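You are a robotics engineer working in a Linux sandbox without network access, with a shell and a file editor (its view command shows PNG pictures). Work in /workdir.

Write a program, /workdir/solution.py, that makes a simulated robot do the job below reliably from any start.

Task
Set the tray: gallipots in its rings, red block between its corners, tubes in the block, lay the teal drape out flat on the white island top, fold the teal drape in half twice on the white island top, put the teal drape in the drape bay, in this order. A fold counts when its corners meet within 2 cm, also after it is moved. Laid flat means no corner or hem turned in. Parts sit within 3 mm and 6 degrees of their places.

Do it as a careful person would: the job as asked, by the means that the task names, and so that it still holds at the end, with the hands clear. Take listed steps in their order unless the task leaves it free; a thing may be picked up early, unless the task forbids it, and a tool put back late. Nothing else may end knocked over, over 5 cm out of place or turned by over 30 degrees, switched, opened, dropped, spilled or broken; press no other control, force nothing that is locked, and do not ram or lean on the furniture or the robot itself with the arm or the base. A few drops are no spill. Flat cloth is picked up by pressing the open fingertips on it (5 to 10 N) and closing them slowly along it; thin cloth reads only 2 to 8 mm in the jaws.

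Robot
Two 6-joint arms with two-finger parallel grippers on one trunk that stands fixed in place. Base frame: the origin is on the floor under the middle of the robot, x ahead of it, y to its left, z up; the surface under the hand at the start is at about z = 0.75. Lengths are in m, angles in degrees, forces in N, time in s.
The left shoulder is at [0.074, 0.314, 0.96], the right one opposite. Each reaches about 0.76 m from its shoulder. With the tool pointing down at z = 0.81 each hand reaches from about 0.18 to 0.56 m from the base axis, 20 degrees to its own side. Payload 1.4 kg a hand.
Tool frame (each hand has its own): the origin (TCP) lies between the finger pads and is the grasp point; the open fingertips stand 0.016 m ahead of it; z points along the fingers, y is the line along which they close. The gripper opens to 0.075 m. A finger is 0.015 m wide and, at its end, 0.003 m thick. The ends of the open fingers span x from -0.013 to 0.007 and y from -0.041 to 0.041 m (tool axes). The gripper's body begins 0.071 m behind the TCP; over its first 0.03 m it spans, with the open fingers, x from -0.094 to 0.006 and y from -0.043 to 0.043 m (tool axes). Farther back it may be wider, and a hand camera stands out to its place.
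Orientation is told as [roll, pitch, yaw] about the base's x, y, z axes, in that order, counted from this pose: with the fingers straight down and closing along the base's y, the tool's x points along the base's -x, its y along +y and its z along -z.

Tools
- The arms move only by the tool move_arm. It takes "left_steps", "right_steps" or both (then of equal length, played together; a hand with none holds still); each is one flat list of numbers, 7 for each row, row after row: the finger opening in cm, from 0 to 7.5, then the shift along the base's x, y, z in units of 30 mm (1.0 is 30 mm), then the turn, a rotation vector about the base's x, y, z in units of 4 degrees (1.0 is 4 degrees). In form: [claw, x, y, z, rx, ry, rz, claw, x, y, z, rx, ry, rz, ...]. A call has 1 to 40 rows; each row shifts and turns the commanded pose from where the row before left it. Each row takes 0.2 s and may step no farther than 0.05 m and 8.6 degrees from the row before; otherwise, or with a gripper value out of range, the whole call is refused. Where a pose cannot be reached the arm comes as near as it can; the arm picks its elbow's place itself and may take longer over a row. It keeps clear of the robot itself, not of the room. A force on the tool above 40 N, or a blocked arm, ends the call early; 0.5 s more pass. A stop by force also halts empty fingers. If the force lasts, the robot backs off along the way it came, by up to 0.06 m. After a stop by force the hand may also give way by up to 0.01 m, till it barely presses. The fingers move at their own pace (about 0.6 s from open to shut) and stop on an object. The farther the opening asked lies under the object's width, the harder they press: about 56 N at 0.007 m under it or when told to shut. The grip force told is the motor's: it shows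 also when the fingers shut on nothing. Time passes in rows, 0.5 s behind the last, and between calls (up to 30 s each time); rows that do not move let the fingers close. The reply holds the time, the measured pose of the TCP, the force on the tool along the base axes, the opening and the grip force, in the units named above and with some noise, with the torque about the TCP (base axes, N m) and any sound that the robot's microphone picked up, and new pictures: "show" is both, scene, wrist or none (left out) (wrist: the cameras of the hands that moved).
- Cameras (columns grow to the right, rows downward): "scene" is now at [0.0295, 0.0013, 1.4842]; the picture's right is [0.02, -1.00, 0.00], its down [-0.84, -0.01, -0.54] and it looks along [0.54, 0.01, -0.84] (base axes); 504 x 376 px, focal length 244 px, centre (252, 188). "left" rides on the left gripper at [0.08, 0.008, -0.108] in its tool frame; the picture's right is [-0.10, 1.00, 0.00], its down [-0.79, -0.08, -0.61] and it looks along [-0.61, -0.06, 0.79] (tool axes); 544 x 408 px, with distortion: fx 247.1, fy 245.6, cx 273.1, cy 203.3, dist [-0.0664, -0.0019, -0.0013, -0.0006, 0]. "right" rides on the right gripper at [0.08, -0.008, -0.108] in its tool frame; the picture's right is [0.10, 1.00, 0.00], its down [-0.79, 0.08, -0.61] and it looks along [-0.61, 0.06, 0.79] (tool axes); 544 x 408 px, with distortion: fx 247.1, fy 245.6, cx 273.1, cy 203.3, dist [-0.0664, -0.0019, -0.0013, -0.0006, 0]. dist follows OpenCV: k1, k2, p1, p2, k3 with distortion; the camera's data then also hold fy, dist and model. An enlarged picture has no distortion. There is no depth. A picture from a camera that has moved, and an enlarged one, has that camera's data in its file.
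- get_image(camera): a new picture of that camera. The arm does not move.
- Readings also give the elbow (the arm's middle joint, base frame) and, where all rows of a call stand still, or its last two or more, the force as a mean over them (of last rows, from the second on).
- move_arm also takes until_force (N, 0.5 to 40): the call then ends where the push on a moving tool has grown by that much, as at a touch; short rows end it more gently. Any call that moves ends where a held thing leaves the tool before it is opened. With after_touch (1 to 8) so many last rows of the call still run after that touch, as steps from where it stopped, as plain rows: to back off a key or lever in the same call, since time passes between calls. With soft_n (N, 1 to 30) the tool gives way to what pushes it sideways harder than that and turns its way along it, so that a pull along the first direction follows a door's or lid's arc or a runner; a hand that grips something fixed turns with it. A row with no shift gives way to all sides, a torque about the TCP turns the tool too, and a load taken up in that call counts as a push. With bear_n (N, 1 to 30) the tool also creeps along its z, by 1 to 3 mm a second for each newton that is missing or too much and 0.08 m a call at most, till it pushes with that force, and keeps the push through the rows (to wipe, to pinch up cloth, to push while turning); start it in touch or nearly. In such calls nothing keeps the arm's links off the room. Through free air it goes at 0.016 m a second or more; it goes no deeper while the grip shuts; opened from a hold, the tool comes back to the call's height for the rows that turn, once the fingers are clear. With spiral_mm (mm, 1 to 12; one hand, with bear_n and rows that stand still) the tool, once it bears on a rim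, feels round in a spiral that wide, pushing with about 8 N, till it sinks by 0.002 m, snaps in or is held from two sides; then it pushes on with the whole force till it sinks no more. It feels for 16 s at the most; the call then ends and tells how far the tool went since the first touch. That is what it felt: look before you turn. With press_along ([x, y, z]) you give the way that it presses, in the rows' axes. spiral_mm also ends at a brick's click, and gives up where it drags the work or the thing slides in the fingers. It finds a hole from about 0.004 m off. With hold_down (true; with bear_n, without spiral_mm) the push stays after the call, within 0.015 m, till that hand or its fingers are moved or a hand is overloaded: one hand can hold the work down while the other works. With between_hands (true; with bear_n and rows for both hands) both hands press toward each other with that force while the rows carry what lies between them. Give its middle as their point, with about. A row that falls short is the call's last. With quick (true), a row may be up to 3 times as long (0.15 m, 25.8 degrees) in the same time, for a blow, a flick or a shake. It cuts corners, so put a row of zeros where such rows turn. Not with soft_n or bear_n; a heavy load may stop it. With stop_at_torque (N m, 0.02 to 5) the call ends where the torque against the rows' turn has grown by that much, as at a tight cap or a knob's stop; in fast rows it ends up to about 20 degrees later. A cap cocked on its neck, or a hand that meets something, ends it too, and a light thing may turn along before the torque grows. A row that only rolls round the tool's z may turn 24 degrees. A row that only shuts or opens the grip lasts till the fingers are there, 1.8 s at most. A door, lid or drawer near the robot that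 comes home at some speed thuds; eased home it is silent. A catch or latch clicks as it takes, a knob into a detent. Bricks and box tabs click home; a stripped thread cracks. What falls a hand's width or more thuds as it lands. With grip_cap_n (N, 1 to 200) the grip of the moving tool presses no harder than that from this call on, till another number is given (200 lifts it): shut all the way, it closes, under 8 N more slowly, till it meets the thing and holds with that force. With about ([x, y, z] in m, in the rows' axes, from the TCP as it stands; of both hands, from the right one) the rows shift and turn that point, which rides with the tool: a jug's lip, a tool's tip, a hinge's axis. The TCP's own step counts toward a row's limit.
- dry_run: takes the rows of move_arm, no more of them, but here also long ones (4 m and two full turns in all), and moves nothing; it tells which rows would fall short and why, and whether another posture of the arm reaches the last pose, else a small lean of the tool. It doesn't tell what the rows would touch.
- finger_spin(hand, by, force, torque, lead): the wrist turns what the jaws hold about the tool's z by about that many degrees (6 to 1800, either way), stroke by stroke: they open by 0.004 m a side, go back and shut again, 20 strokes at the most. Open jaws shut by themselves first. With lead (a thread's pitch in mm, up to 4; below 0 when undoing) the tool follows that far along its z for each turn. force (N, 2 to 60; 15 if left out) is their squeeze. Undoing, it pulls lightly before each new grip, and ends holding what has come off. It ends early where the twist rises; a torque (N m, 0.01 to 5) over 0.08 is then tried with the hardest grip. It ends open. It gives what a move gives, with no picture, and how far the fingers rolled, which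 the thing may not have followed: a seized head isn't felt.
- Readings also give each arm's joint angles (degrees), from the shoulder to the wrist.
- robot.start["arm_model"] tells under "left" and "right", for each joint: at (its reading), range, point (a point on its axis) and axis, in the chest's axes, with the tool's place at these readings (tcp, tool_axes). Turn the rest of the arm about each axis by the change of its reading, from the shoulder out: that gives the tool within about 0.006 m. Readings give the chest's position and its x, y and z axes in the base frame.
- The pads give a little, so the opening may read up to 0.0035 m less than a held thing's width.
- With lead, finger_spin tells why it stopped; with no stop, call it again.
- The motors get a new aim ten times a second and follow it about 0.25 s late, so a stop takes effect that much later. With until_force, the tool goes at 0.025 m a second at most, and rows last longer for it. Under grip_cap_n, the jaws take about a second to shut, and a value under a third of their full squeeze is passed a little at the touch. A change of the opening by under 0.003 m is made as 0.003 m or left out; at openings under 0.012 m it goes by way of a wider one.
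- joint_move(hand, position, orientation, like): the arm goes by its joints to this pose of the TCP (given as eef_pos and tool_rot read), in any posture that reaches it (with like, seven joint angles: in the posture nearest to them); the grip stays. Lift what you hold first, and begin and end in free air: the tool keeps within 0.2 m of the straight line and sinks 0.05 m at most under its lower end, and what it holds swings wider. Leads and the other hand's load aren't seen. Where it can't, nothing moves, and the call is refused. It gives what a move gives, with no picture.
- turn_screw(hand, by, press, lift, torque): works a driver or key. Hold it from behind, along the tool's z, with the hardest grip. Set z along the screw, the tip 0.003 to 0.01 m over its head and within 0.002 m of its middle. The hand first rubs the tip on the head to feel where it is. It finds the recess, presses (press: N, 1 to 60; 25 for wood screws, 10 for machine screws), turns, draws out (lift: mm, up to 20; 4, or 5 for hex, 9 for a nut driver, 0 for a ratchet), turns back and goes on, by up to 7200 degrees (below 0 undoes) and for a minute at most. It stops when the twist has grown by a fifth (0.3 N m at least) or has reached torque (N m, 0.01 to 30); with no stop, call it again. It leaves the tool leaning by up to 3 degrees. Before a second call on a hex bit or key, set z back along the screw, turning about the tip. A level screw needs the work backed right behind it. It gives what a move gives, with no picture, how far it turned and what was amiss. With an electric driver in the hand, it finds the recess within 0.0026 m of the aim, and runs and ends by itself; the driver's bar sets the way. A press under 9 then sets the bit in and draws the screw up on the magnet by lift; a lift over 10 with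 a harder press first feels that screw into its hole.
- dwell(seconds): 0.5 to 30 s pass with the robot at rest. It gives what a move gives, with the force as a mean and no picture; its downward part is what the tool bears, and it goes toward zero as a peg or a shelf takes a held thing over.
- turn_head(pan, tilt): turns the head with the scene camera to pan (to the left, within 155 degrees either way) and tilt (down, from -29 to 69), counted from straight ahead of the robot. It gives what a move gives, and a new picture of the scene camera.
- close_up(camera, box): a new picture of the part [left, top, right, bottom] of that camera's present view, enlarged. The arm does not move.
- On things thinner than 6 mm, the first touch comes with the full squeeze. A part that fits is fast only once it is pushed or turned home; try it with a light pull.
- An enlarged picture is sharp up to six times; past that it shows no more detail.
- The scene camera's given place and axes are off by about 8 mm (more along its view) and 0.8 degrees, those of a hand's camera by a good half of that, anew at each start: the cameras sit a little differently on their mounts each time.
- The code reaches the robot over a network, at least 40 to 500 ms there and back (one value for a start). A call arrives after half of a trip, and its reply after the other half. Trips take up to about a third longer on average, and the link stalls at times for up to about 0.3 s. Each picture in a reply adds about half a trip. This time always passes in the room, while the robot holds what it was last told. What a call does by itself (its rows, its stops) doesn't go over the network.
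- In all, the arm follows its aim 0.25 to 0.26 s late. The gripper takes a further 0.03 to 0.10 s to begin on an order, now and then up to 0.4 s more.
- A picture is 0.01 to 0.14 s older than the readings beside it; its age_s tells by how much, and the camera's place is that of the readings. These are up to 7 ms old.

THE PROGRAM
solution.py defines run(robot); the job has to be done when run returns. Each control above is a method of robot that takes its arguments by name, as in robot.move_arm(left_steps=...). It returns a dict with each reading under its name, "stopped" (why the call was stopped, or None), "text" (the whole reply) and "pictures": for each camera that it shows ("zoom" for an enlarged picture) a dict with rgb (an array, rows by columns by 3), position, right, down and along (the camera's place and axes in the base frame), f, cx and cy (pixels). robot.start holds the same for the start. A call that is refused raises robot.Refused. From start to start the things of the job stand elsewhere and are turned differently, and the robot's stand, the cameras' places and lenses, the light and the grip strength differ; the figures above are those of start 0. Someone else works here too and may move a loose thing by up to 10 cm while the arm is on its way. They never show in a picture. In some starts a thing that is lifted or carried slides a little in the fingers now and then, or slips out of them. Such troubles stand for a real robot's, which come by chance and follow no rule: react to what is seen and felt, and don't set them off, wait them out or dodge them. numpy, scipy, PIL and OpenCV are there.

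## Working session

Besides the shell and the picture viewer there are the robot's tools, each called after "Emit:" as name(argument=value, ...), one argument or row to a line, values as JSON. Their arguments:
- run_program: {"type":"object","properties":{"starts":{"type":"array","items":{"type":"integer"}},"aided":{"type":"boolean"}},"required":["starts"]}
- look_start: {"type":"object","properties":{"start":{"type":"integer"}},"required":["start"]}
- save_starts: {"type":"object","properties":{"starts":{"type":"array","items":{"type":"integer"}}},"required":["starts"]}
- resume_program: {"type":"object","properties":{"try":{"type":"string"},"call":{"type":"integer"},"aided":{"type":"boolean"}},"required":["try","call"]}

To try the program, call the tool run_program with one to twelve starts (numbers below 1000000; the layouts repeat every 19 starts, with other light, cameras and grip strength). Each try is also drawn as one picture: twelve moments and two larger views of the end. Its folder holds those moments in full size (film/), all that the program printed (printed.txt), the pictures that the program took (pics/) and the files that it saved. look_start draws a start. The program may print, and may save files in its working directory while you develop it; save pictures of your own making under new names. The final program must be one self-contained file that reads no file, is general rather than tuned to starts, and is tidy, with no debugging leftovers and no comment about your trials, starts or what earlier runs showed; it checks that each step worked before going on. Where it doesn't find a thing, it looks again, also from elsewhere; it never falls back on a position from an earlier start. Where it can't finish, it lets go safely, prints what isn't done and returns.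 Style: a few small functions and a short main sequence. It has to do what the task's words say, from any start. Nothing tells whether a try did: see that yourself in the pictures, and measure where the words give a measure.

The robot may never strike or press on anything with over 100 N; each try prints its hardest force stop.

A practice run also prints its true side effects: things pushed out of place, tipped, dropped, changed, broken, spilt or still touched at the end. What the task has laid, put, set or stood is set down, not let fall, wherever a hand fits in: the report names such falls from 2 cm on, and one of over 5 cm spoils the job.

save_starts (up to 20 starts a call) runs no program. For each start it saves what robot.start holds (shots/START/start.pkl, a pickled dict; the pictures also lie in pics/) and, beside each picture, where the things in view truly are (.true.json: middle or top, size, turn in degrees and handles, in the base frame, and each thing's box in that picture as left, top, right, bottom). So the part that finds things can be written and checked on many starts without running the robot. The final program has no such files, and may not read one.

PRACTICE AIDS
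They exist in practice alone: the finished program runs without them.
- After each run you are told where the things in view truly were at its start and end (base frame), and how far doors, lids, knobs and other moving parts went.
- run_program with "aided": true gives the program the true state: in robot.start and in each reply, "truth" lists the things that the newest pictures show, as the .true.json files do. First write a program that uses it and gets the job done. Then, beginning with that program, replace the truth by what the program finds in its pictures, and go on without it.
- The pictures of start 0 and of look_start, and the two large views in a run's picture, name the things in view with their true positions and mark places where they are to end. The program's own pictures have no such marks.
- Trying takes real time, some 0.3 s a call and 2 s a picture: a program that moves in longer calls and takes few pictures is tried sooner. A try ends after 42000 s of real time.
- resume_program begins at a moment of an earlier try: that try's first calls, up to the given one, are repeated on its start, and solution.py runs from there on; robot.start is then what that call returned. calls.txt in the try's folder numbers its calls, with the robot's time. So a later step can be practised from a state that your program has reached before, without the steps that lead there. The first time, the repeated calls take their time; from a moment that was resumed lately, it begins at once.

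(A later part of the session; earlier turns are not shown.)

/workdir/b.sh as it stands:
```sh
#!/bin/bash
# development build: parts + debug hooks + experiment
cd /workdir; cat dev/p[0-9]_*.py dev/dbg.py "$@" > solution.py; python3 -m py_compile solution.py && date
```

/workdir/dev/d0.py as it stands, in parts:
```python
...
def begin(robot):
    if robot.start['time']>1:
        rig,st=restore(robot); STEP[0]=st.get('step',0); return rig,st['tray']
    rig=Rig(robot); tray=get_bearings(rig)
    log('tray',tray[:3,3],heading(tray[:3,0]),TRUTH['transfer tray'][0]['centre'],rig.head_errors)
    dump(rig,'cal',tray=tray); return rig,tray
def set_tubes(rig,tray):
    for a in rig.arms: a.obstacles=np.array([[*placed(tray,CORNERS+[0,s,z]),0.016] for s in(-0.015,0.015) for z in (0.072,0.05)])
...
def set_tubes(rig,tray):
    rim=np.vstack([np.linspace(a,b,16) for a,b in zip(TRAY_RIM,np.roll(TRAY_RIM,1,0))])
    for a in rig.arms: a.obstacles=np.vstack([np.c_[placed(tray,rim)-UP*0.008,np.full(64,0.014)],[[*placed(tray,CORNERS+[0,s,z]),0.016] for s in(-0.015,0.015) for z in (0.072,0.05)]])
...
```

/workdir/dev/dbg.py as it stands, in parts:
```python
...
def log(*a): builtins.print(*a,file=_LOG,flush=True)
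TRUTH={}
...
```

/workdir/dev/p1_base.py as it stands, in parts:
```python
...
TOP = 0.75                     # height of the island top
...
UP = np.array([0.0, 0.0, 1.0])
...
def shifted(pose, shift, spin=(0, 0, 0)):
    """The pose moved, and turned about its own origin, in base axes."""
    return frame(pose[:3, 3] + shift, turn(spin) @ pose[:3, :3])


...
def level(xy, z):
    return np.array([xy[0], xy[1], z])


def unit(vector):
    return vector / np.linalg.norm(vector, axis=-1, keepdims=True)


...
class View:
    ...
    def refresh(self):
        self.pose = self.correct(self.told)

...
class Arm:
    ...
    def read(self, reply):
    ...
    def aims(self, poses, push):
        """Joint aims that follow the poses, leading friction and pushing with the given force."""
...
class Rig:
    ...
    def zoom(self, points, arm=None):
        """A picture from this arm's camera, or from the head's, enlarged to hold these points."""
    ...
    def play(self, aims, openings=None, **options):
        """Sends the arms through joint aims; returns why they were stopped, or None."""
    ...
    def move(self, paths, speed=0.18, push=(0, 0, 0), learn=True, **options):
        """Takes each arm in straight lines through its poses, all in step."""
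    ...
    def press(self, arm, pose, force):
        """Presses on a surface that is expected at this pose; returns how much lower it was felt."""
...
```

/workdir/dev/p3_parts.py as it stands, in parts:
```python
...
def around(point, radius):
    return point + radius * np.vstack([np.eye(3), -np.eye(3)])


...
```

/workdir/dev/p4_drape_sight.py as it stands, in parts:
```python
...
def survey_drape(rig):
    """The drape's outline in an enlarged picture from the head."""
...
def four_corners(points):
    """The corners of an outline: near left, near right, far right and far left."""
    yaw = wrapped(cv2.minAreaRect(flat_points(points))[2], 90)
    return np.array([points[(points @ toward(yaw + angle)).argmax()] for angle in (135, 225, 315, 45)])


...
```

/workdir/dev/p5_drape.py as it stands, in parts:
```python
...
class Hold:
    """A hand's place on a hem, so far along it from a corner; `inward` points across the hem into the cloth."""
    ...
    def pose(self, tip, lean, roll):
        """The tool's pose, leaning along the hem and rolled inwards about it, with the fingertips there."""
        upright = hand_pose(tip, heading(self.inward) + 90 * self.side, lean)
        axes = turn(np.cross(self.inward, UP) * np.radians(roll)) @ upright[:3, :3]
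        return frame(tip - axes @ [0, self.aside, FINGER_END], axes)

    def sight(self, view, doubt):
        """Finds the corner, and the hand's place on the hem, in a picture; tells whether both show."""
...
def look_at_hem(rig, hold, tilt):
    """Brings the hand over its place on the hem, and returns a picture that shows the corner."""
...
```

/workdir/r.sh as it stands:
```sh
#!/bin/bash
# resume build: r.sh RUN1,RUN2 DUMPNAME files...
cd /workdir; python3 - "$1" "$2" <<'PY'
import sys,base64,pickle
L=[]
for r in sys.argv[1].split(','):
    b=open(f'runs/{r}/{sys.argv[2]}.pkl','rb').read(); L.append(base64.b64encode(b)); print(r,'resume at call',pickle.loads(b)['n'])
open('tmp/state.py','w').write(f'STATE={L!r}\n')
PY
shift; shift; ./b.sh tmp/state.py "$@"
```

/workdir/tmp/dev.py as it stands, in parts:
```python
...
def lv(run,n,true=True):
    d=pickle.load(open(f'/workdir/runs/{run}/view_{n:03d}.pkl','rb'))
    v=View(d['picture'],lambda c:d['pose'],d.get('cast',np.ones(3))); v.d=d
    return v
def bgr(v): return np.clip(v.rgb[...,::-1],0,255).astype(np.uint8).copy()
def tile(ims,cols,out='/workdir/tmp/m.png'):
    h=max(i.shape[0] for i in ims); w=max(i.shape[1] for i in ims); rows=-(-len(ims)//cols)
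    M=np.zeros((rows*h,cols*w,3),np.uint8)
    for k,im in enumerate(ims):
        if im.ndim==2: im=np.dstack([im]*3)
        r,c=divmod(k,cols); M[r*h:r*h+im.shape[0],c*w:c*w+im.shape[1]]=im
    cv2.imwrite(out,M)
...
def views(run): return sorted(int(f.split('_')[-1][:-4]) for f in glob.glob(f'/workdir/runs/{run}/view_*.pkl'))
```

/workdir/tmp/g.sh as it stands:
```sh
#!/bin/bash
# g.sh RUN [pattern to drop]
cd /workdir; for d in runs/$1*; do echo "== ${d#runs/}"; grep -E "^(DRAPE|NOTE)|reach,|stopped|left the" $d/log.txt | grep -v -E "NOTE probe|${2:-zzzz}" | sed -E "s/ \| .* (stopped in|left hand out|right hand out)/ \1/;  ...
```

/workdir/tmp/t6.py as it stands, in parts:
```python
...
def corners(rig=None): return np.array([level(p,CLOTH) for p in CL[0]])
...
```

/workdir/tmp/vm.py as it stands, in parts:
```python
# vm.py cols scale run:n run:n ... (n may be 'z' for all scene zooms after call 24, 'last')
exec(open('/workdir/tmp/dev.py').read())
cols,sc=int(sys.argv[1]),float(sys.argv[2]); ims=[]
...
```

View /workdir/tmp/m.png

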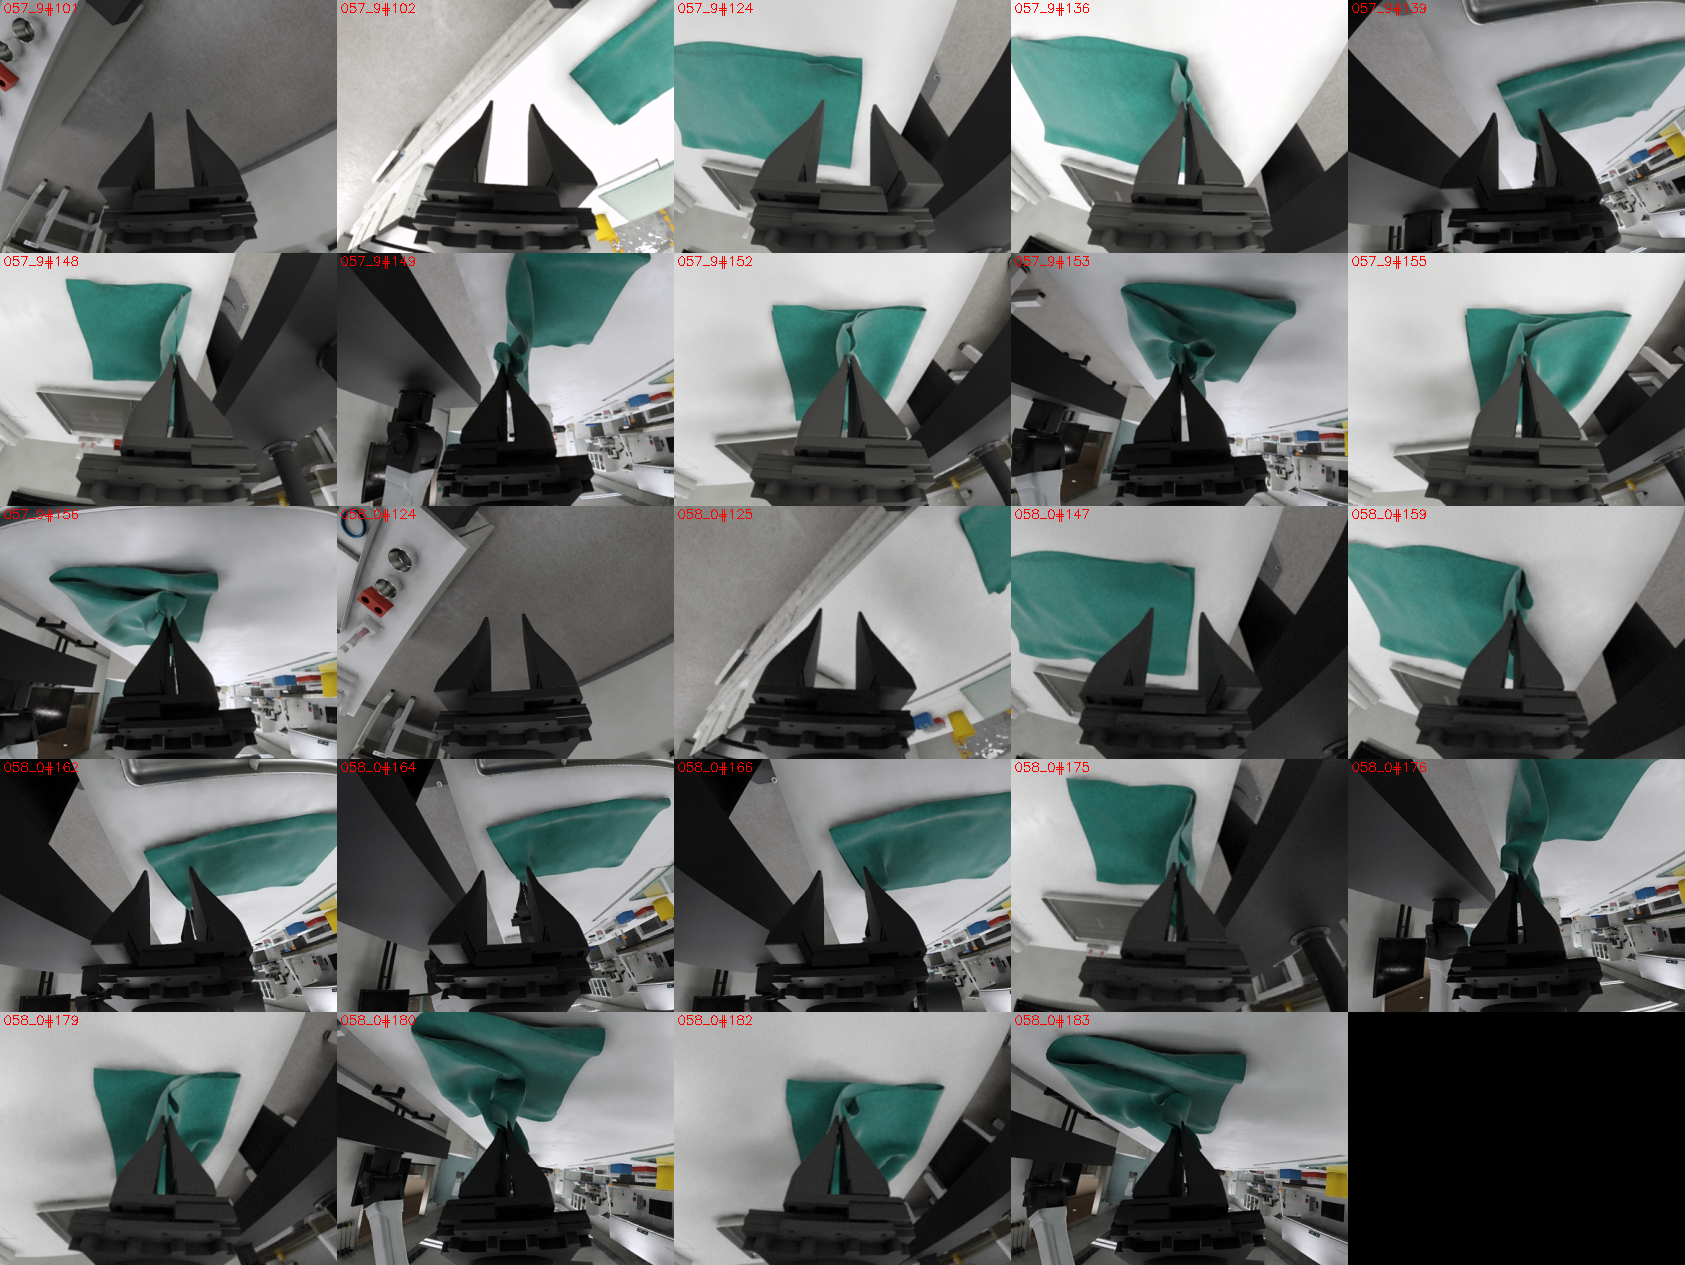

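```bash
cd /workdir; grep -h "NOTE T" runs/04[6-9]*/log.txt | grep -E "ADside|BCside|ADhem" | cut -c8-; tmp/g.sh 057 | grep DRAPE | sed -n '2,16p'; cat runs/057_start9/log.txt | grep -E "^#(12[4-9]|13[0-6]) " | cut -c1-210
```

```text
ADside 0 tilt 4.9 lean 0 w 0.0032 left 0.0 z [61, 43] e0 8.0 n 110
BCside 1 tilt 6.8 lean 0 w 0.0021 left 0.0 z [46, 41] e0 7.0 n 121
ADhem 7 tilt 4.6 lean 0 w 0.0015 left 0.0 z [30, 3] e0 -11.0 n 189
ADside 1 tilt 7.0 lean 10 w 0.0019 left 1.0 z [56, 1] e0 -4.0 n 112
BCside 2 tilt 5.3 lean 0 w 0.0023 left 0.0 z [58, 45] e0 15.0 n 123
ADhem 0 tilt 4.7 lean 0 w 0.0027 left 0.0 z [42, 1] e0 -15.0 n 189
ADside 2 tilt 4.5 lean 15 w 0.0018 left 0.9 z [56, 1] e0 -1.0 n 123
BCside 3 tilt 9.0 lean 0 w 0.0022 left 0.0 z [39, 42] e0 19.0 n 133
ADside 4 tilt 9.4 lean 0 w 0.0022 left 0.1 z [55, 1] e0 10.0 n 112
BCside 5 tilt 3.5 lean 0 w 0.0032 left 0.0 z [53, 46] e0 11.0 n 123
ADhem 3 tilt 9.5 lean 0 w 0.0022 left 0.0 z [56, 1] e0 -42.0 n 191
DRAPE 628 -310 756 284 -304 768 280 -317 751 635 -302 751 .768 .51 
DRAPE 618 -318 756 329 -299 821 329 -302 815 620 -311 751 .821 .47 
DRAPE 615 -306 755 311 -308 784 310 -310 777 617 -298 751 .794 .45 
DRAPE 440 -312 755 276 -298 917 275 -302 911 443 -305 751 .917 .28 
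DRAPE 440 -312 755 276 -298 917 275 -302 911 443 -305 751 .917 .28 
DRAPE 440 -312 755 375 -298 836 373 -301 831 443 -305 751 .839 .26 
DRAPE 440 -312 755 375 -298 836 373 -301 831 443 -305 751 .839 .26 
DRAPE 440 -312 755 397 -291 809 395 -295 804 443 -305 751 .812 .25 
DRAPE 440 -312 755 397 -291 809 395 -295 804 443 -305 751 .812 .25 
DRAPE 437 -314 756 413 -286 776 411 -289 771 440 -306 751 .785 .25 
DRAPE 437 -314 756 413 -286 776 411 -289 771 440 -306 751 .785 .25 
DRAPE 436 -314 754 446 -291 765 424 -284 766 439 -306 751 .782 .26 
DRAPE 436 -314 754 447 -294 752 426 -286 766 439 -306 751 .784 .26 
DRAPE 436 -314 754 447 -294 752 426 -286 766 439 -306 751 .784 .26 
DRAPE 338 -290 754 360 -289 752 355 -264 773 346 -288 751 .785 .26 
#124 get_image t=None {'camera': 'right'} taken
#125 move_arm t=225.2 | r n=3 at [ 0.2922 -0.3003  0.7769] err [-0.3 -0.7 -1. ][-0.3  0.5 -0.3  0.3 -0.1  0.2] F[0.2 0.7 2.1] w=0.042 g=0.0 
#126 move_arm t=227.3 | r n=7 at [ 0.2894 -0.2993  0.7659] err [-3.1  0.2 -0. ][ 0.2 -0.1  0.1  0.7 -0.  -0.4] F[-0.3  1.4 25.3] w=0.042 g=0.1 
#127 move_arm t=228.4 | r n=2 at [ 0.2913 -0.3023  0.7775] err [-2.2 -2.3 -0.5][-0.   0.1  0.2  0.2  0.6 -0. ] F[ 2.2  1.  -2.1] w=0.042 g=0.1 
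#128 move_arm t=230.4 | r n=7 at [ 0.2889 -0.2988  0.7637] err [-4.7  1.2 -2.2][ 0.3  0.2  0.5  0.1 -0.4  0.1] F[ 0.2 -0.7 24.2] w=0.042 g=0.1 
#129 move_arm t=231.7 | r n=2 at [ 0.295  -0.3011  0.7782] err [ 1.1 -1.   0.3][-0.1  0.2 -0.2  0.1  0.2 -0.2] F[ 2.3  2.6 -3. ] w=0.042 g=0.0 
#130 move_arm t=233.7 | r n=7 at [ 0.2888 -0.2991  0.763 ] err [-5.1  1.  -2.9][ 0.2  0.4  0.4  0.1 -0.4  0.1] F[ 1.2  0.  21.7] w=0.042 g=0.0 
#131 move_arm t=234.8 | r n=2 at [ 0.2941 -0.3005  0.7761] err [ 0.2 -0.4 -1.8][-0.1  0.4  0.1 -0.6  0.  -0.1] F[ 0.4  0.5 -3.9] w=0.042 g=0.0 
#132 move_arm t=236.8 | r n=7 at [ 0.2883 -0.2989  0.7625] err [-5.5  1.3 -3.5][ 0.3  0.4  0.7 -0.4 -0.4  0.2] F[ 1.2 -1.6 21.2] w=0.042 g=0.0 
#133 move_arm t=238.9 | r n=7 at [ 0.2944 -0.2982  0.7629] err [-13.3   0.5  -2.7][ 0.4  0.6  0.   2.6 -0.6  0.3] F[-4.4  1.9 22.5] w=0.0036 g=10.6 
#134 move_arm t=240.3 | r n=3 at [ 0.3063 -0.2995  0.7769] err [-1.3 -0.8 -1. ][-0.1  0.1  0.3 -0.2  0.  -0.3] F[ 0.4  1.1 -3.4] w=0.0032 g=8.7 
#135 move_arm t=241.7 | r n=4 at [ 0.3313 -0.2966  0.8151] err [-1.1  2.  -0.5][ 0.2  0.  -0.   0.2 -0.5  0.2] F[-0.3  1.  -2.2] w=0.0032 g=8.3 
#136 get_image t=None {'camera': 'right'} taken
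```

```bash
cd /workdir && cat > dev/e26.py <<'E'
def tipshot(rig,hold,name):
    arm=hold.arm; v=rig.zoom(around(hold.tip,0.04),arm); c=np.array(TRUTH['teal drape'][0]['own_corners'])
    log('NOTE',name,v.n,'w',round(arm.width*1000,1),'tip',((hold.tip-hold.hem)*1000).round(1),'roll',np.degrees(np.arcsin(arm.pose[:3,2]@hold.inward)).round(1),'F',arm.force.round(),'B,C',((c[1:3]-C0[0])*1000).round().astype(int).tolist(),'D',((c[3]-C0[1])*1000).round()[:2])
C0=[0,0]
@guarded
def run(robot):
    rig,tray=begin(robot); set_tubes(rig,tray); arm=rig.right
    left,right,far_right,far_left=four_corners(survey_drape(rig)); c=corners(); C0[:]=level(c[2],TOP),c[3]
    way=unit(far_left+far_right-left-right); across=np.cross(UP,way)
    hold=Hold(arm,right,across,0.02,way,1); bite,tilt,force=0.030,4.5,14
    arm.opening=opening=bite+0.005
    view=look_at_hem(rig,hold,tilt); extra=0.003
    for _ in range(4):
        tip=hold.hem+way*(bite-opening/2+extra)+UP*0.0015
        lower=rig.press(arm,hold.pose(tip,0,tilt),force); view.refresh(); hold.sight(view,0.04)
        off=(hold.tip-hold.hem)@way+opening/2-bite
        if abs(lower)<0.004 and abs(off)<0.002: break
        extra-=off*0.7
    tipshot(rig,hold,'pressed')
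    inner=level(hold.tip+way*(opening/2+extra),TOP)
    lift=tray[1,3]>0.15
    for w,t in zip((0.031,0.027,0.023,0.019,0.015,0.012,0),(4.5,4.5,-8,-16,-16,-10,0) if lift else [4.5]*7):
        hold.aside=0
        p=inner+UP*0.003-(way*np.cos(np.radians(t))+UP*np.sin(np.radians(t)))*max(w,0.003)/2
        rig.play({arm:arm.aims([hold.pose(p,0,t)],-force*UP+3*way)},{arm:[w]})
        tipshot(rig,hold,'close')
    rig.move({arm:[shifted(arm.pose,UP*0.015)]},speed=0.05,learn=False); tipshot(rig,hold,'up')
    rig.move({arm:[shifted(arm.pose,UP*0.03+way*0.01)]},speed=0.05,learn=False); tipshot(rig,hold,'up')
E
./r.sh 057_start9,058_start0 turned dev/d0.py dev/y1.py dev/e26.py
```

```text
057_start9 resume at call 119
058_start0 resume at call 142
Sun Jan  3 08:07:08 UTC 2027
```

Emit:
resume_program(
  try="057_start9",
  call=119,
  aided=true,
)

```text
start 9: the program ran to its end; ended at 239 s after 26 calls; force stops 0; side effects: et drape is still touched; picture: runs/059_start9/film.png
truly, at the start (base frame, m): steel gallipot middle [0.295, 0.306, 0.765], turned -78.0 degrees; steel gallipot middle [0.361, 0.283, 0.765], turned -91.0 degrees; red tube block middle [0.435, 0.279, 0.764], turned -99.0 degrees; flushing tube middle [0.529, 0.255, 0.794], turned -75.0 degrees; flushing tube middle [0.571, 0.266, 0.794], turned -75.0 degrees; teal drape middle [0.462, -0.344, 0.756], its own corners [[0.314, -0.248, 0.751], [0.423, -0.584, 0.751], [0.583, -0.43, 0.751], [0.482, -0.108, 0.751]], 48% lying open; white island top top [0.475, -0.265, 0.75], turned -90.0 degrees; drape bay top [0.486, 0.08, 0.754], turned -90.0 degrees; transfer tray middle [0.428, 0.08, 0.76], turned -90.0 degrees; island labels drawer middle [0.36, 0.015, 0.617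], slid to 0.0 (shut 0.0, open 0.361); white tube stand middle [0.55, 0.261, 0.763], turned -75.0 degrees
truly, at the end (base frame, m): steel gallipot middle [0.295, 0.306, 0.765], turned -78.0 degrees; steel gallipot middle [0.361, 0.283, 0.765], turned -91.0 degrees; red tube block middle [0.435, 0.279, 0.764], turned -99.0 degrees; flushing tube middle [0.529, 0.255, 0.794], turned -75.0 degrees; flushing tube middle [0.571, 0.266, 0.794], turned -75.0 degrees; teal drape middle [0.452, -0.213, 0.753], its own corners [[0.628, -0.31, 0.756], [0.321, -0.303, 0.81], [0.286, -0.315, 0.751], [0.635, -0.302, 0.751]], 51% lying open; white island top top [0.475, -0.265, 0.75], turned -90.0 degrees; drape bay top [0.486, 0.08, 0.754], turned -90.0 degrees; island denuding drawer middle [0.36, -0.595, 0.617], slid to 0.0 (shut 0.0, open 0.361); island labels drawer middle [0.36, 0.015, 0.617], slid to 0.0 (shut 0.0, open 0.361); transfer tray middle [0.428, 0.08, 0.76], turned -90.0 degrees
truly, parts that move: island labels drawer slides from 0 (shut) to 361 (open) mm: 0 at the start, 0 to 0 on the way, 0 at the end; island denuding drawer slides from 0 (shut) to 361 (open) mm: 0 at the start, 0 to 0 on the way, 0 at the end; island blocks drawer slides from 0 (shut) to 361 (open) mm: 0 at the start, 0 to 0 on the way, 0 at the end; island fourth cable flap turns from 0 (shut) to 95 (open) degrees: -0 at the start, -0 to -0 on the way, -0 at the end
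```

Emit:
resume_program(
  try="058_start0",
  call=142,
  aided=true,
)

```text
start 0: the program ran to its end; ended at 286 s after 26 calls; force stops 0; side effects: none; picture: runs/060_start0/film.png
truly, at the start (base frame, m): steel gallipot middle [0.287, 0.375, 0.765], turned -32.0 degrees; steel gallipot middle [0.36, 0.375, 0.765], turned -90.0 degrees; red tube block middle [0.425, 0.362, 0.764], turned -100.0 degrees; flushing tube middle [0.519, 0.37, 0.794], turned -107.0 degrees; flushing tube middle [0.561, 0.357, 0.794], turned -107.0 degrees; teal drape middle [0.434, -0.245, 0.756], its own corners [[0.354, -0.088, 0.751], [0.28, -0.433, 0.751], [0.496, -0.38, 0.751], [0.569, -0.05, 0.751]], 48% lying open; white island top top [0.475, -0.165, 0.75], turned -90.0 degrees; drape bay top [0.486, 0.18, 0.754], turned -90.0 degrees; transfer tray middle [0.428, 0.18, 0.76], turned -90.0 degrees; island labels drawer middle [0.36, 0.115, 0.617], slid to 0.0 (shut 0.0, open 0.361); white tube stand middle [0.54, 0.363, 0.763], turned -107.0 degrees
truly, at the end (base frame, m): steel gallipot middle [0.287, 0.375, 0.765], turned -32.0 degrees; steel gallipot middle [0.36, 0.375, 0.765], turned -90.0 degrees; red tube block middle [0.425, 0.362, 0.764], turned -100.0 degrees; flushing tube middle [0.519, 0.37, 0.794], turned -107.0 degrees; flushing tube middle [0.561, 0.357, 0.794], turned -107.0 degrees; teal drape middle [0.444, -0.109, 0.752], its own corners [[0.628, -0.198, 0.754], [0.284, -0.216, 0.767], [0.281, -0.214, 0.751], [0.63, -0.188, 0.751]], 51% lying open; white island top top [0.475, -0.165, 0.75], turned -90.0 degrees; drape bay top [0.486, 0.18, 0.754], turned -90.0 degrees; island denuding drawer middle [0.36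, -0.495, 0.617], slid to 0.0 (shut 0.0, open 0.361); island labels drawer middle [0.36, 0.115, 0.617], slid to 0.0 (shut 0.0, open 0.361); transfer tray middle [0.428, 0.18, 0.76], turned -90.0 degrees; white tube stand middle [0.54, 0.363, 0.763], turned -107.0 degrees
truly, parts that move: island labels drawer slides from 0 (shut) to 361 (open) mm: 0 at the start, 0 to 0 on the way, 0 at the end; island denuding drawer slides from 0 (shut) to 361 (open) mm: 0 at the start, 0 to 0 on the way, 0 at the end; yellow carry incubator lid turns from 0 (shut) to 95 (open) degrees: -0 at the start, -0 to -0 on the way, -0 at the end; island tissue drawer slides from 0 (shut) to 361 (open) mm: 0 at the start, 0 to 0 on the way, 0 at the end; island blocks drawer slides from 0 (shut) to 361 (open) mm: 0 at the start, 0 to 0 on the way, 0 at the end; island fourth cable flap turns from 0 (shut) to 95 (open) degrees: -0 at the start, -0 to -0 on the way, -0 at the end
```

```bash
cd /workdir && tmp/g.sh 059; tmp/g.sh 060; cat > tmp/wz.py <<'E'
# wz.py cols scale runs... : all enlarged wrist pictures, turned upright
exec(open('/workdir/tmp/dev.py').read())
ims=[]
for r in sys.argv[3:]:
    run=glob.glob(f'/workdir/runs/{r.replace("_","_start")}')[0].split('/')[-1]
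    for k in views(run):
        v=lv(run,k)
        if v.d['side'] and v.lens[0,0]>300:
            im=cv2.resize(bgr(v)[::-1,::-1],None,fx=float(sys.argv[2]),fy=float(sys.argv[2]),interpolation=cv2.INTER_AREA); im=(255*(im/255.)**0.7).astype(np.uint8); cv2.putText(im,f'{r}#{k}',(3,12),0,0.42,(0,0,255)); ims.append(im)
tile(ims,int(sys.argv[1]))
E
python3 tmp/wz.py 5 0.6 059_9 060_0
```

```text
== 059_start9
DRAPE 628 -310 756 284 -304 768 280 -317 751 635 -302 751 .768 .51 
pressed 127 w 34.9 tip 13.1 .6 -.6 roll 4.0 F -0. 0. 20. B C 6 6 14 0 0 0 D 0. 0. 
close 129 w 30.0 tip 14.2 1.3 -.2 roll 3.4 F -4. -1. 8. B C 6 7 15 3 1 1 D 0. 0. 
close 131 w 27.1 tip 17.6 1.3 -0. roll 3.8 F -3. -1. 4. B C 11 11 18 7 1 1 D 0. 0. 
close 133 w 22.1 tip 22.2 2.2 -.2 roll 4.5 F -3. 1. 6. B C 18 14 19 14 2 1 D 0. 0. 
close 135 w 18.3 tip 22.2 2.2 -.2 roll 4.2 F -3. -1. 4. B C 14 14 19 16 2 1 D 0. 0. 
close 137 w 14.7 tip 24.3 2.4 -.7 roll 4.0 F -4. -0. 5. B C 18 12 16 17 3 1 D 0. 0. 
close 139 w 11.8 tip 25. 2.4 -.4 roll 4.1 F -3. -0. 7. B C 19 12 17 17 3 1 D 0. 0. 
close 141 w 1.7 tip 30.4 2.4 -.7 roll 3.7 F -4. 0. 9. B C 30 14 19 20 4 1 D 0. 0. 
up 143 w 1.7 tip 31.3 1.1 13.2 roll 3.6 F 0. 1. -1. B C 31 13 32 13 1 1 D 0. 0. 
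up 145 w 1.7 tip 42.4 1.9 41.5 roll 3.6 F -0. 1. -2. B C 41 14 60 6 2 1 D 0. 0. 
== 060_start0
DRAPE 628 -198 754 283 -210 767 275 -213 751 630 -188 751 .768 .51 
pressed 150 w 34.7 tip 13.2 .1 -.5 roll 4.0 F -1. -0. 21. B C 8 3 17 0 0 1 D 0. 0. 
close 152 w 30.8 tip 15.4 -2.5 -.2 roll 3.8 F -3. 0. 6. B C 10 1 18 3 -2 1 D 0. 0. 
close 154 w 25.7 tip 16.3 -1.5 -.4 roll 3.6 F -3. -2. 6. B C 11 2 18 6 -2 1 D 0. 0. 
close 156 w 22.6 tip 19.2 -1.6 1. roll -8.7 F -4. -0. 10. B C 16 2 18 14 0 1 D 0. 0. 
close 158 w 18.3 tip 21.5 -1.5 2.4 roll -16.9 F -4. -0. 9. B C 16 2 18 14 0 1 D 0. 0. 
close 160 w 15.2 tip 27.1 -.9 2. roll -16.0 F -4. -2. 5. B C 17 0 11 17 1 1 D 0. 0. 
close 162 w 10.9 tip 28.6 .5 .5 roll -10.2 F 2. 1. 7. B C 17 3 14 16 3 3 D 0. 0. 
close 164 w 1.6 tip 30.1 1.4 -.5 roll -.6 F 2. 2. 7. B C 13 3 12 13 4 1 D 0. 0. 
up 166 w .0 tip 29.9 1.7 15.9 roll -.7 F -0. 0. -2. B C 9 -3 17 6 -1 1 D 0. 0. 
up 168 w .0 tip 39.7 .5 45.7 roll -.6 F -1. 1. -2. B C 9 -3 17 6 -1 1 D 0. 0. 
```

View /workdir/tmp/m.png

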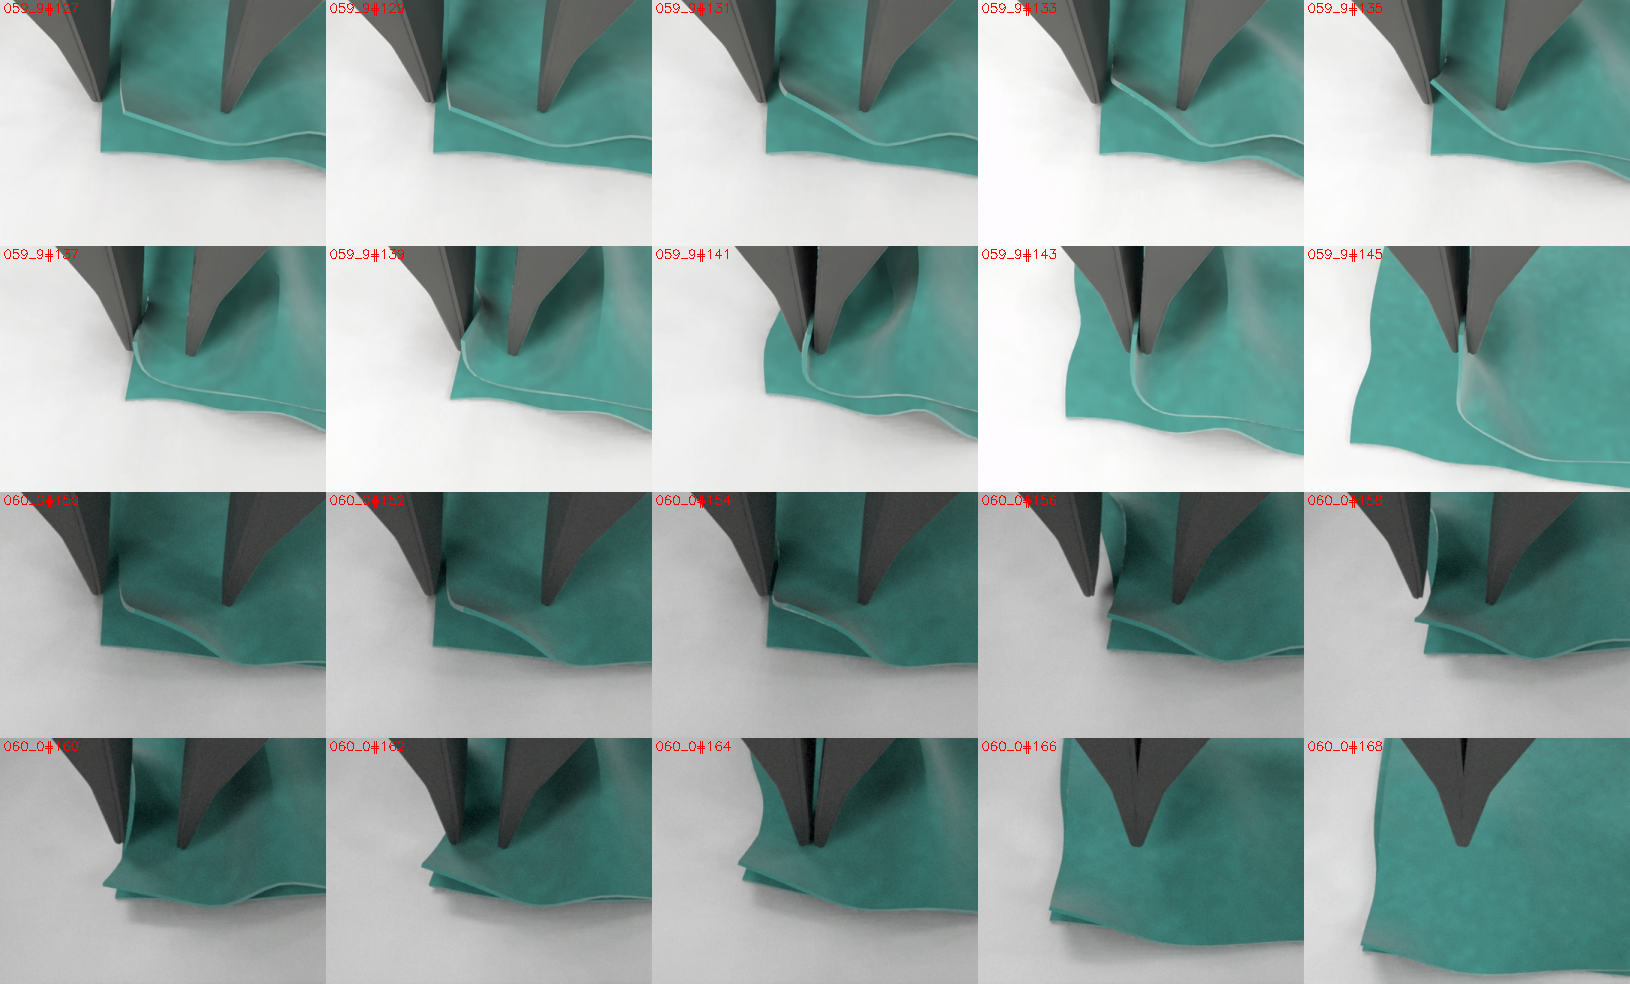

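```bash
cd /workdir; cat > dev/e26.py <<'E'
def tipshot(rig,hold,name):
    arm=hold.arm; v=rig.zoom(around(hold.tip,0.042),arm); c=np.array(TRUTH['teal drape'][0]['own_corners'])
    log('NOTE',name,v.n,'w',round(arm.width*1000,1),'tip',((hold.tip-hold.hem)*1000).round(1),'roll',np.degrees(np.arcsin(arm.pose[:3,2]@hold.inward)).round(1),'F',arm.force.round(),'B,C',((c[1:3]-C0[0])*1000).round().astype(int).tolist())
C0=[0,0]
def trial(rig,hold,bite,tilt,force):
    arm=hold.arm; way=hold.inward; arm.opening=opening=bite+0.006
    view=look_at_hem(rig,hold,tilt); c=np.array(TRUTH['teal drape'][0]['own_corners']); C0[0]=level(c[2],TOP)
    log('NOTE T',bite,tilt,force,'B-C',((c[1]-c[2])*1000).round())
    for _ in range(4):
        tip=hold.hem+way*(bite-opening/2+EXTRA[0]*force)
        lower=rig.press(arm,hold.pose(tip,0,tilt),force); view.refresh(); hold.sight(view,0.04)
        off=(hold.tip-hold.hem)@way+opening/2-bite
        if abs(lower)<0.002 and abs(off)<0.002: break
        EXTRA[0]-=off*0.7/force
    inner=level(hold.tip+way*(opening/2+EXTRA[0]*force),TOP)
    ws=np.r_[np.arange(opening-0.004,0.0115,-0.004),0]
    for part in (ws[:3],ws[3:]):
        if rig.play({arm:arm.aims([hold.pose(inner-way*max(w,0.003)/2,0,tilt) for w in part],-force*UP+2*way)},{arm:part}): log('NOTE stop')
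        if part[-1]: tipshot(rig,hold,' mid')
    rig.move({arm:[shifted(arm.pose,UP*0.012),shifted(arm.pose,UP*0.025)]},speed=0.05,learn=False); tipshot(rig,hold,' up')
    low=hold.pose(inner+UP*0.004,0,tilt); rig.move({arm:[low]},speed=0.06,learn=False)
    ws=[0.012,0.026,0.04,0.06]
    rig.play({arm:arm.aims([shifted(low,-way*x/2) for x in ws],np.zeros(3))},{arm:ws})
    rig.move({arm:[shifted(arm.pose,-way*bite),shifted(arm.pose,-way*bite+UP*0.06)]},speed=0.1,learn=False)
EXTRA=[0.0002]
@guarded
def run(robot):
    rig,tray=begin(robot); set_tubes(rig,tray); arm=rig.right
    left,right,far_right,far_left=four_corners(survey_drape(rig))
    way=unit(far_left+far_right-left-right); across=np.cross(UP,way)
    hold=Hold(arm,right,across,0.024,way,1)
    sets=[(.028,2,24),(.028,0,24),(.028,4,24),(.035,2,24),(.022,3,24),(.028,2,12),(.048,2.5,15),(.062,2.5,12)]
    if tray[1,3]>0.15: sets=[sets[i] for i in (3,2,1,0,5,4,7,6)]
    for s in sets: trial(rig,hold,*s)
E
./r.sh 057_start9,058_start0 turned dev/d0.py dev/y1.py dev/e26.py
```

```text
057_start9 resume at call 119
058_start0 resume at call 142
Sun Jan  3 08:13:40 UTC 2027
```

Emit:
resume_program(
  try="057_start9",
  call=119,
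  aided=true,
)

```text
start 9: the program ran to its end; ended at 320 s after 95 calls; force stops 1, the hardest at 52 N; side effects: none; picture: runs/061_start9/film.png
truly, at the start (base frame, m): steel gallipot middle [0.295, 0.306, 0.765], turned -78.0 degrees; steel gallipot middle [0.361, 0.283, 0.765], turned -91.0 degrees; red tube block middle [0.435, 0.279, 0.764], turned -99.0 degrees; flushing tube middle [0.529, 0.255, 0.794], turned -75.0 degrees; flushing tube middle [0.571, 0.266, 0.794], turned -75.0 degrees; teal drape middle [0.462, -0.344, 0.756], its own corners [[0.314, -0.248, 0.751], [0.423, -0.584, 0.751], [0.583, -0.43, 0.751], [0.482, -0.108, 0.751]], 48% lying open; white island top top [0.475, -0.265, 0.75], turned -90.0 degrees; drape bay top [0.486, 0.08, 0.754], turned -90.0 degrees; transfer tray middle [0.428, 0.08, 0.76], turned -90.0 degrees; island labels drawer middle [0.36, 0.015, 0.617], slid to 0.0 (shut 0.0, open 0.361); white tube stand middle [0.55, 0.261, 0.763], turned -75.0 degrees
truly, at the end (base frame, m): steel gallipot middle [0.295, 0.306, 0.765], turned -78.0 degrees; steel gallipot middle [0.361, 0.283, 0.765], turned -91.0 degrees; red tube block middle [0.435, 0.279, 0.764], turned -99.0 degrees; flushing tube middle [0.529, 0.255, 0.794], turned -75.0 degrees; flushing tube middle [0.571, 0.266, 0.794], turned -75.0 degrees; teal drape middle [0.35, -0.262, 0.753], its own corners [[0.483, -0.41, 0.756], [0.191, -0.33, 0.761], [0.185, -0.346, 0.744], [0.538, -0.349, 0.751]], 52% lying open; white island top top [0.475, -0.265, 0.75], turned -90.0 degrees; drape bay top [0.486, 0.08, 0.754], turned -90.0 degrees; island denuding drawer middle [0.36, -0.595, 0.617], slid to 0.0 (shut 0.0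, open 0.361); island labels drawer middle [0.36, 0.015, 0.617], slid to 0.0 (shut 0.0, open 0.361)
truly, parts that move: island labels drawer slides from 0 (shut) to 361 (open) mm: 0 at the start, 0 to 0 on the way, 0 at the end; island denuding drawer slides from 0 (shut) to 361 (open) mm: 0 at the start, 0 to 0 on the way, 0 at the end
```

Emit:
resume_program(
  try="058_start0",
  call=142,
  aided=true,
)

```text
start 0: the program ran to its end; ended at 391 s after 105 calls; force stops 0; side effects: et drape is still touched; picture: runs/062_start0/film.png
truly, at the start (base frame, m): steel gallipot middle [0.287, 0.375, 0.765], turned -32.0 degrees; steel gallipot middle [0.36, 0.375, 0.765], turned -90.0 degrees; red tube block middle [0.425, 0.362, 0.764], turned -100.0 degrees; flushing tube middle [0.519, 0.37, 0.794], turned -107.0 degrees; flushing tube middle [0.561, 0.357, 0.794], turned -107.0 degrees; teal drape middle [0.434, -0.245, 0.756], its own corners [[0.354, -0.088, 0.751], [0.28, -0.433, 0.751], [0.496, -0.38, 0.751], [0.569, -0.05, 0.751]], 48% lying open; white island top top [0.475, -0.165, 0.75], turned -90.0 degrees; drape bay top [0.486, 0.18, 0.754], turned -90.0 degrees; transfer tray middle [0.428, 0.18, 0.76], turned -90.0 degrees; island labels drawer middle [0.36, 0.115, 0.617], slid to 0.0 (shut 0.0, open 0.361); white tube stand middle [0.54, 0.363, 0.763], turned -107.0 degrees
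truly, at the end (base frame, m): steel gallipot middle [0.287, 0.375, 0.765], turned -32.0 degrees; steel gallipot middle [0.36, 0.375, 0.765], turned -90.0 degrees; red tube block middle [0.425, 0.362, 0.764], turned -100.0 degrees; flushing tube middle [0.519, 0.37, 0.794], turned -107.0 degrees; flushing tube middle [0.561, 0.357, 0.794], turned -107.0 degrees; teal drape middle [0.404, -0.139, 0.753], its own corners [[0.581, -0.239, 0.754], [0.248, -0.24, 0.751], [0.264, -0.236, 0.751], [0.589, -0.221, 0.751]], 50% lying open; white island top top [0.475, -0.165, 0.75], turned -90.0 degrees; drape bay top [0.486, 0.18, 0.754], turned -90.0 degrees; island denuding drawer middle [0.36, -0.495, 0.617], slid to 0.0 (shut 0.0, open 0.361); island labels drawer middle [0.36, 0.115, 0.617], slid to 0.0 (shut 0.0, open 0.361); transfer tray middle [0.428, 0.18, 0.76], turned -90.0 degrees; white tube stand middle [0.54, 0.363, 0.763], turned -107.0 degrees
truly, parts that move: island labels drawer slides from 0 (shut) to 361 (open) mm: 0 at the start, 0 to 0 on the way, 0 at the end; island denuding drawer slides from 0 (shut) to 361 (open) mm: 0 at the start, 0 to 0 on the way, 0 at the end; yellow carry incubator lid turns from 0 (shut) to 95 (open) degrees: -0 at the start, -0 to -0 on the way, -0 at the end; island blocks drawer slides from 0 (shut) to 361 (open) mm: 0 at the start, 0 to 0 on the way, 0 at the end
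```

```bash
cd /workdir && tmp/g.sh 061; tmp/g.sh 062; python3 tmp/wz.py 6 0.5 061_9 062_0
```

```text
== 061_start9
T .028 2 24 B-C 4. 13. 17. 
 mid 128 w 22.3 tip 15.3 .2 -1.5 roll .8 F -4. 2. 23. B C 8 13 18 -3 5 1 
#129 move_arm t=230.3 stopped in row 3 right hand : the force on the tool passed its limit at 52 N the readings are from after the stop 
stop
 up 131 w 1.9 tip 19.4 -3.9 23.9 roll -.7 F 1. 1. -3. B C 20 7 43 -2 -3 1 
T .028 0 24 B-C 33. 25. 33. 
 mid 144 w 20.4 tip 22.1 3.4 -1.9 roll -.8 F -5. 1. 20. B C 33 30 15 2 2 1 
 up 147 w 1.9 tip 29.6 2.9 22.8 roll -1.5 F 0. 0. -2. B C 31 29 37 -2 -1 1 
#150 move_arm t=251.2 right hand out of reach row 1 row 1: the arm would meet the robot's body; short by .011 m and .0 degrees stops so far: 1 the hardest at 52 N
T .028 4 24 B-C 15. 18. 18. 
 mid 156 w 21.6 tip 15.2 1.9 -3.1 roll 2.7 F -3. 0. 12. B C 15 29 21 6 9 11 
 up 159 w 2.3 tip 26.7 -.5 25.1 roll 3.5 F -2. -1. -1. B C 27 29 51 27 5 43 
#162 move_arm t=264.9 right hand out of reach row 1 row 1: the arm would meet the robot's body; short by .015 m and 1.0 degrees stops so far: 1 the hardest at 52 N
T .035 2 24 B-C -7. 20. 19. 
 mid 168 w 28.8 tip 13.2 -1. -3.5 roll -.3 F -2. 0. 15. B C -1 20 2 -2 2 0 
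 up 171 w 6.9 tip 16.5 -5.3 20.7 roll -3.2 F 1. 0. -2. B C 12 16 26 -7 -7 2 
#174 move_arm t=278.4 right hand out of reach row 1 row 1: the arm would meet the robot's body; short by .007 m and .0 degrees stops so far: 1 the hardest at 52 N
T .022 3 24 B-C -3. 14. 11. 
#178 move_arm t=283.5 right hand out of reach row 7 row 7: the arm would meet the robot's body; short by .011 m and 2.0 degrees stops so far: 1 the hardest at 52 N
#179 move_arm t=284.9 right hand out of reach row 1 row 1: the arm would meet the robot's body; short by .018 m and 5.0 degrees stops so far: 1 the hardest at 52 N
stop
 mid 180 w 23.3 tip 7.5 2.8 -3.8 roll 2.1 F 1. 0. 14. B C -2 18 12 -1 0 1 
 up 183 w 2.1 tip -12. 6.5 11.3 roll -5.4 F 0. 0. -3. B C -24 25 33 -23 -2 1 
#185 move_arm t=290.3 stopped in row 4 right hand : the arm was blocked arm near the robot's body 
#186 move_arm t=291.1 right hand out of reach row 1 row 1: the arm would meet the robot's body; short by .013 m and .0 degrees stops so far: 2 the hardest at 52 N
T .028 2 12 B-C -7. 20. 15. 
#189 move_arm t=294.3 right hand out of reach row 4 row 4: the arm would meet the robot's body; short by .013 m and 1.0 degrees stops so far: 2 the hardest at 52 N
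#190 move_arm t=295.2 right hand out of reach row 1 row 1: the arm would meet the robot's body; short by .019 m and 2.0 degrees stops so far: 2 the hardest at 52 N
 mid 198 w 21.2 tip 26.1 9.5 -5.5 roll 1.1 F -2. 1. 0. B C 2 18 10 -1 0 -6 
 up 201 w .0 tip 37.3 6.6 18.9 roll 1.2 F 0. 1. -3. B C 6 15 11 0 -1 -6 
#203 move_arm t=311.3 right hand out of reach row 4 row 4: the arm would meet the robot's body; short by .013 m and .0 degrees stops so far: 2 the hardest at 52 N
FAILED Slipped "the drape's hem was not where it had been seen" 'run' 1542 'run' 1703 'trial' 1676 'look_at_hem' 1252 
== 062_start0
T .035 2 24 B-C 8. 3. 16. 
 mid 153 w 28.1 tip 15.6 -1.2 -3.4 roll .2 F -4. 0. 19. B C 7 1 23 -1 5 13 
 up 156 w 4.3 tip 24.9 -1.7 20.5 roll -.2 F 0. 1. -3. B C 11 8 29 25 5 25 
T .028 4 24 B-C -4. -7. 4. 
 mid 165 w 20.7 tip 7.5 -.2 -4.6 roll 1.1 F -4. 1. 22. B C -5 -6 8 -1 0 0 
#167 move_arm t=292.8 stopped in row 4 right hand : the held thing left the tool
 up 168 w .0 tip 11.9 -1.7 15.6 roll -.3 F 0. 1. -2. B C -8 -8 4 -5 0 1 
T .028 0 24 B-C -3. -8. 3. 
 mid 177 w 21.1 tip 16.9 -.2 -3.8 roll -1.1 F -3. 2. 19. B C 9 -2 11 4 1 1 
 up 180 w 2.0 tip 25.4 -1.8 19.9 roll -1.9 F 1. 0. -2. B C 25 -2 34 -6 -5 1 
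T .028 2 24 B-C 2. -6. 5. 
 mid 189 w 19.9 tip 17. -.2 -3.2 roll 1.3 F 0. 1. 15. B C 14 5 21 12 5 1 
 up 192 w 2.3 tip 25.1 -2.4 22.3 roll 1.3 F -1. 0. -3. B C 27 1 44 -5 -3 2 
T .028 2 12 B-C 3. -7. 6. 
 mid 201 w 21.5 tip 17.3 -2.8 -1.6 roll 1.4 F -3. -0. 7. B C 12 -2 13 9 2 1 
 up 204 w 2.0 tip 25.1 -4.9 22.2 roll 1.2 F -0. 0. -2. B C 26 1 44 -6 -5 1 
T .022 3 24 B-C 3. -1. 6. 
#212 move_arm t=347.3 stopped in row 3 right hand : the held thing left the tool
stop
 mid 213 w 14.4 tip 12.9 -3. -1.5 roll 1.7 F 0. -0. 1. B C 3 -6 12 -4 -1 4 
 up 216 w 2.0 tip 17.4 1.3 19.8 roll -.1 F 0. 0. -2. B C 16 -1 41 -5 -1 3 
T .062 2.5 12 B-C 1. -1. 4. 
 mid 229 w 55.0 tip 27.9 2.3 -2.2 roll .6 F -4. -0. 12. B C 2 0 14 1 1 9 
 up 232 w 3.1 tip 53.1 3.6 23.7 roll .8 F -0. 0. -1. B C 55 30 74 52 9 42 
#235 move_arm t=376.3 right hand out of reach row 4 row 4: the arm would meet the robot's body; short by .005 m and .0 degrees 
T .048 2.5 15 B-C -5. -1. 7. 
 mid 241 w 40.6 tip 20.5 1. -3. roll .8 F -5. 2. 8. B C -3 -2 7 3 -1 2 
 up 244 w 4.7 tip 41.4 .9 25.5 roll 1.9 F -0. 1. -3. B C 26 5 31 41 1 28 
#247 move_arm t=391.1 right hand out of reach row 3 row 3: the arm would meet the robot's body; short by .011 m and .0 degrees 
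```

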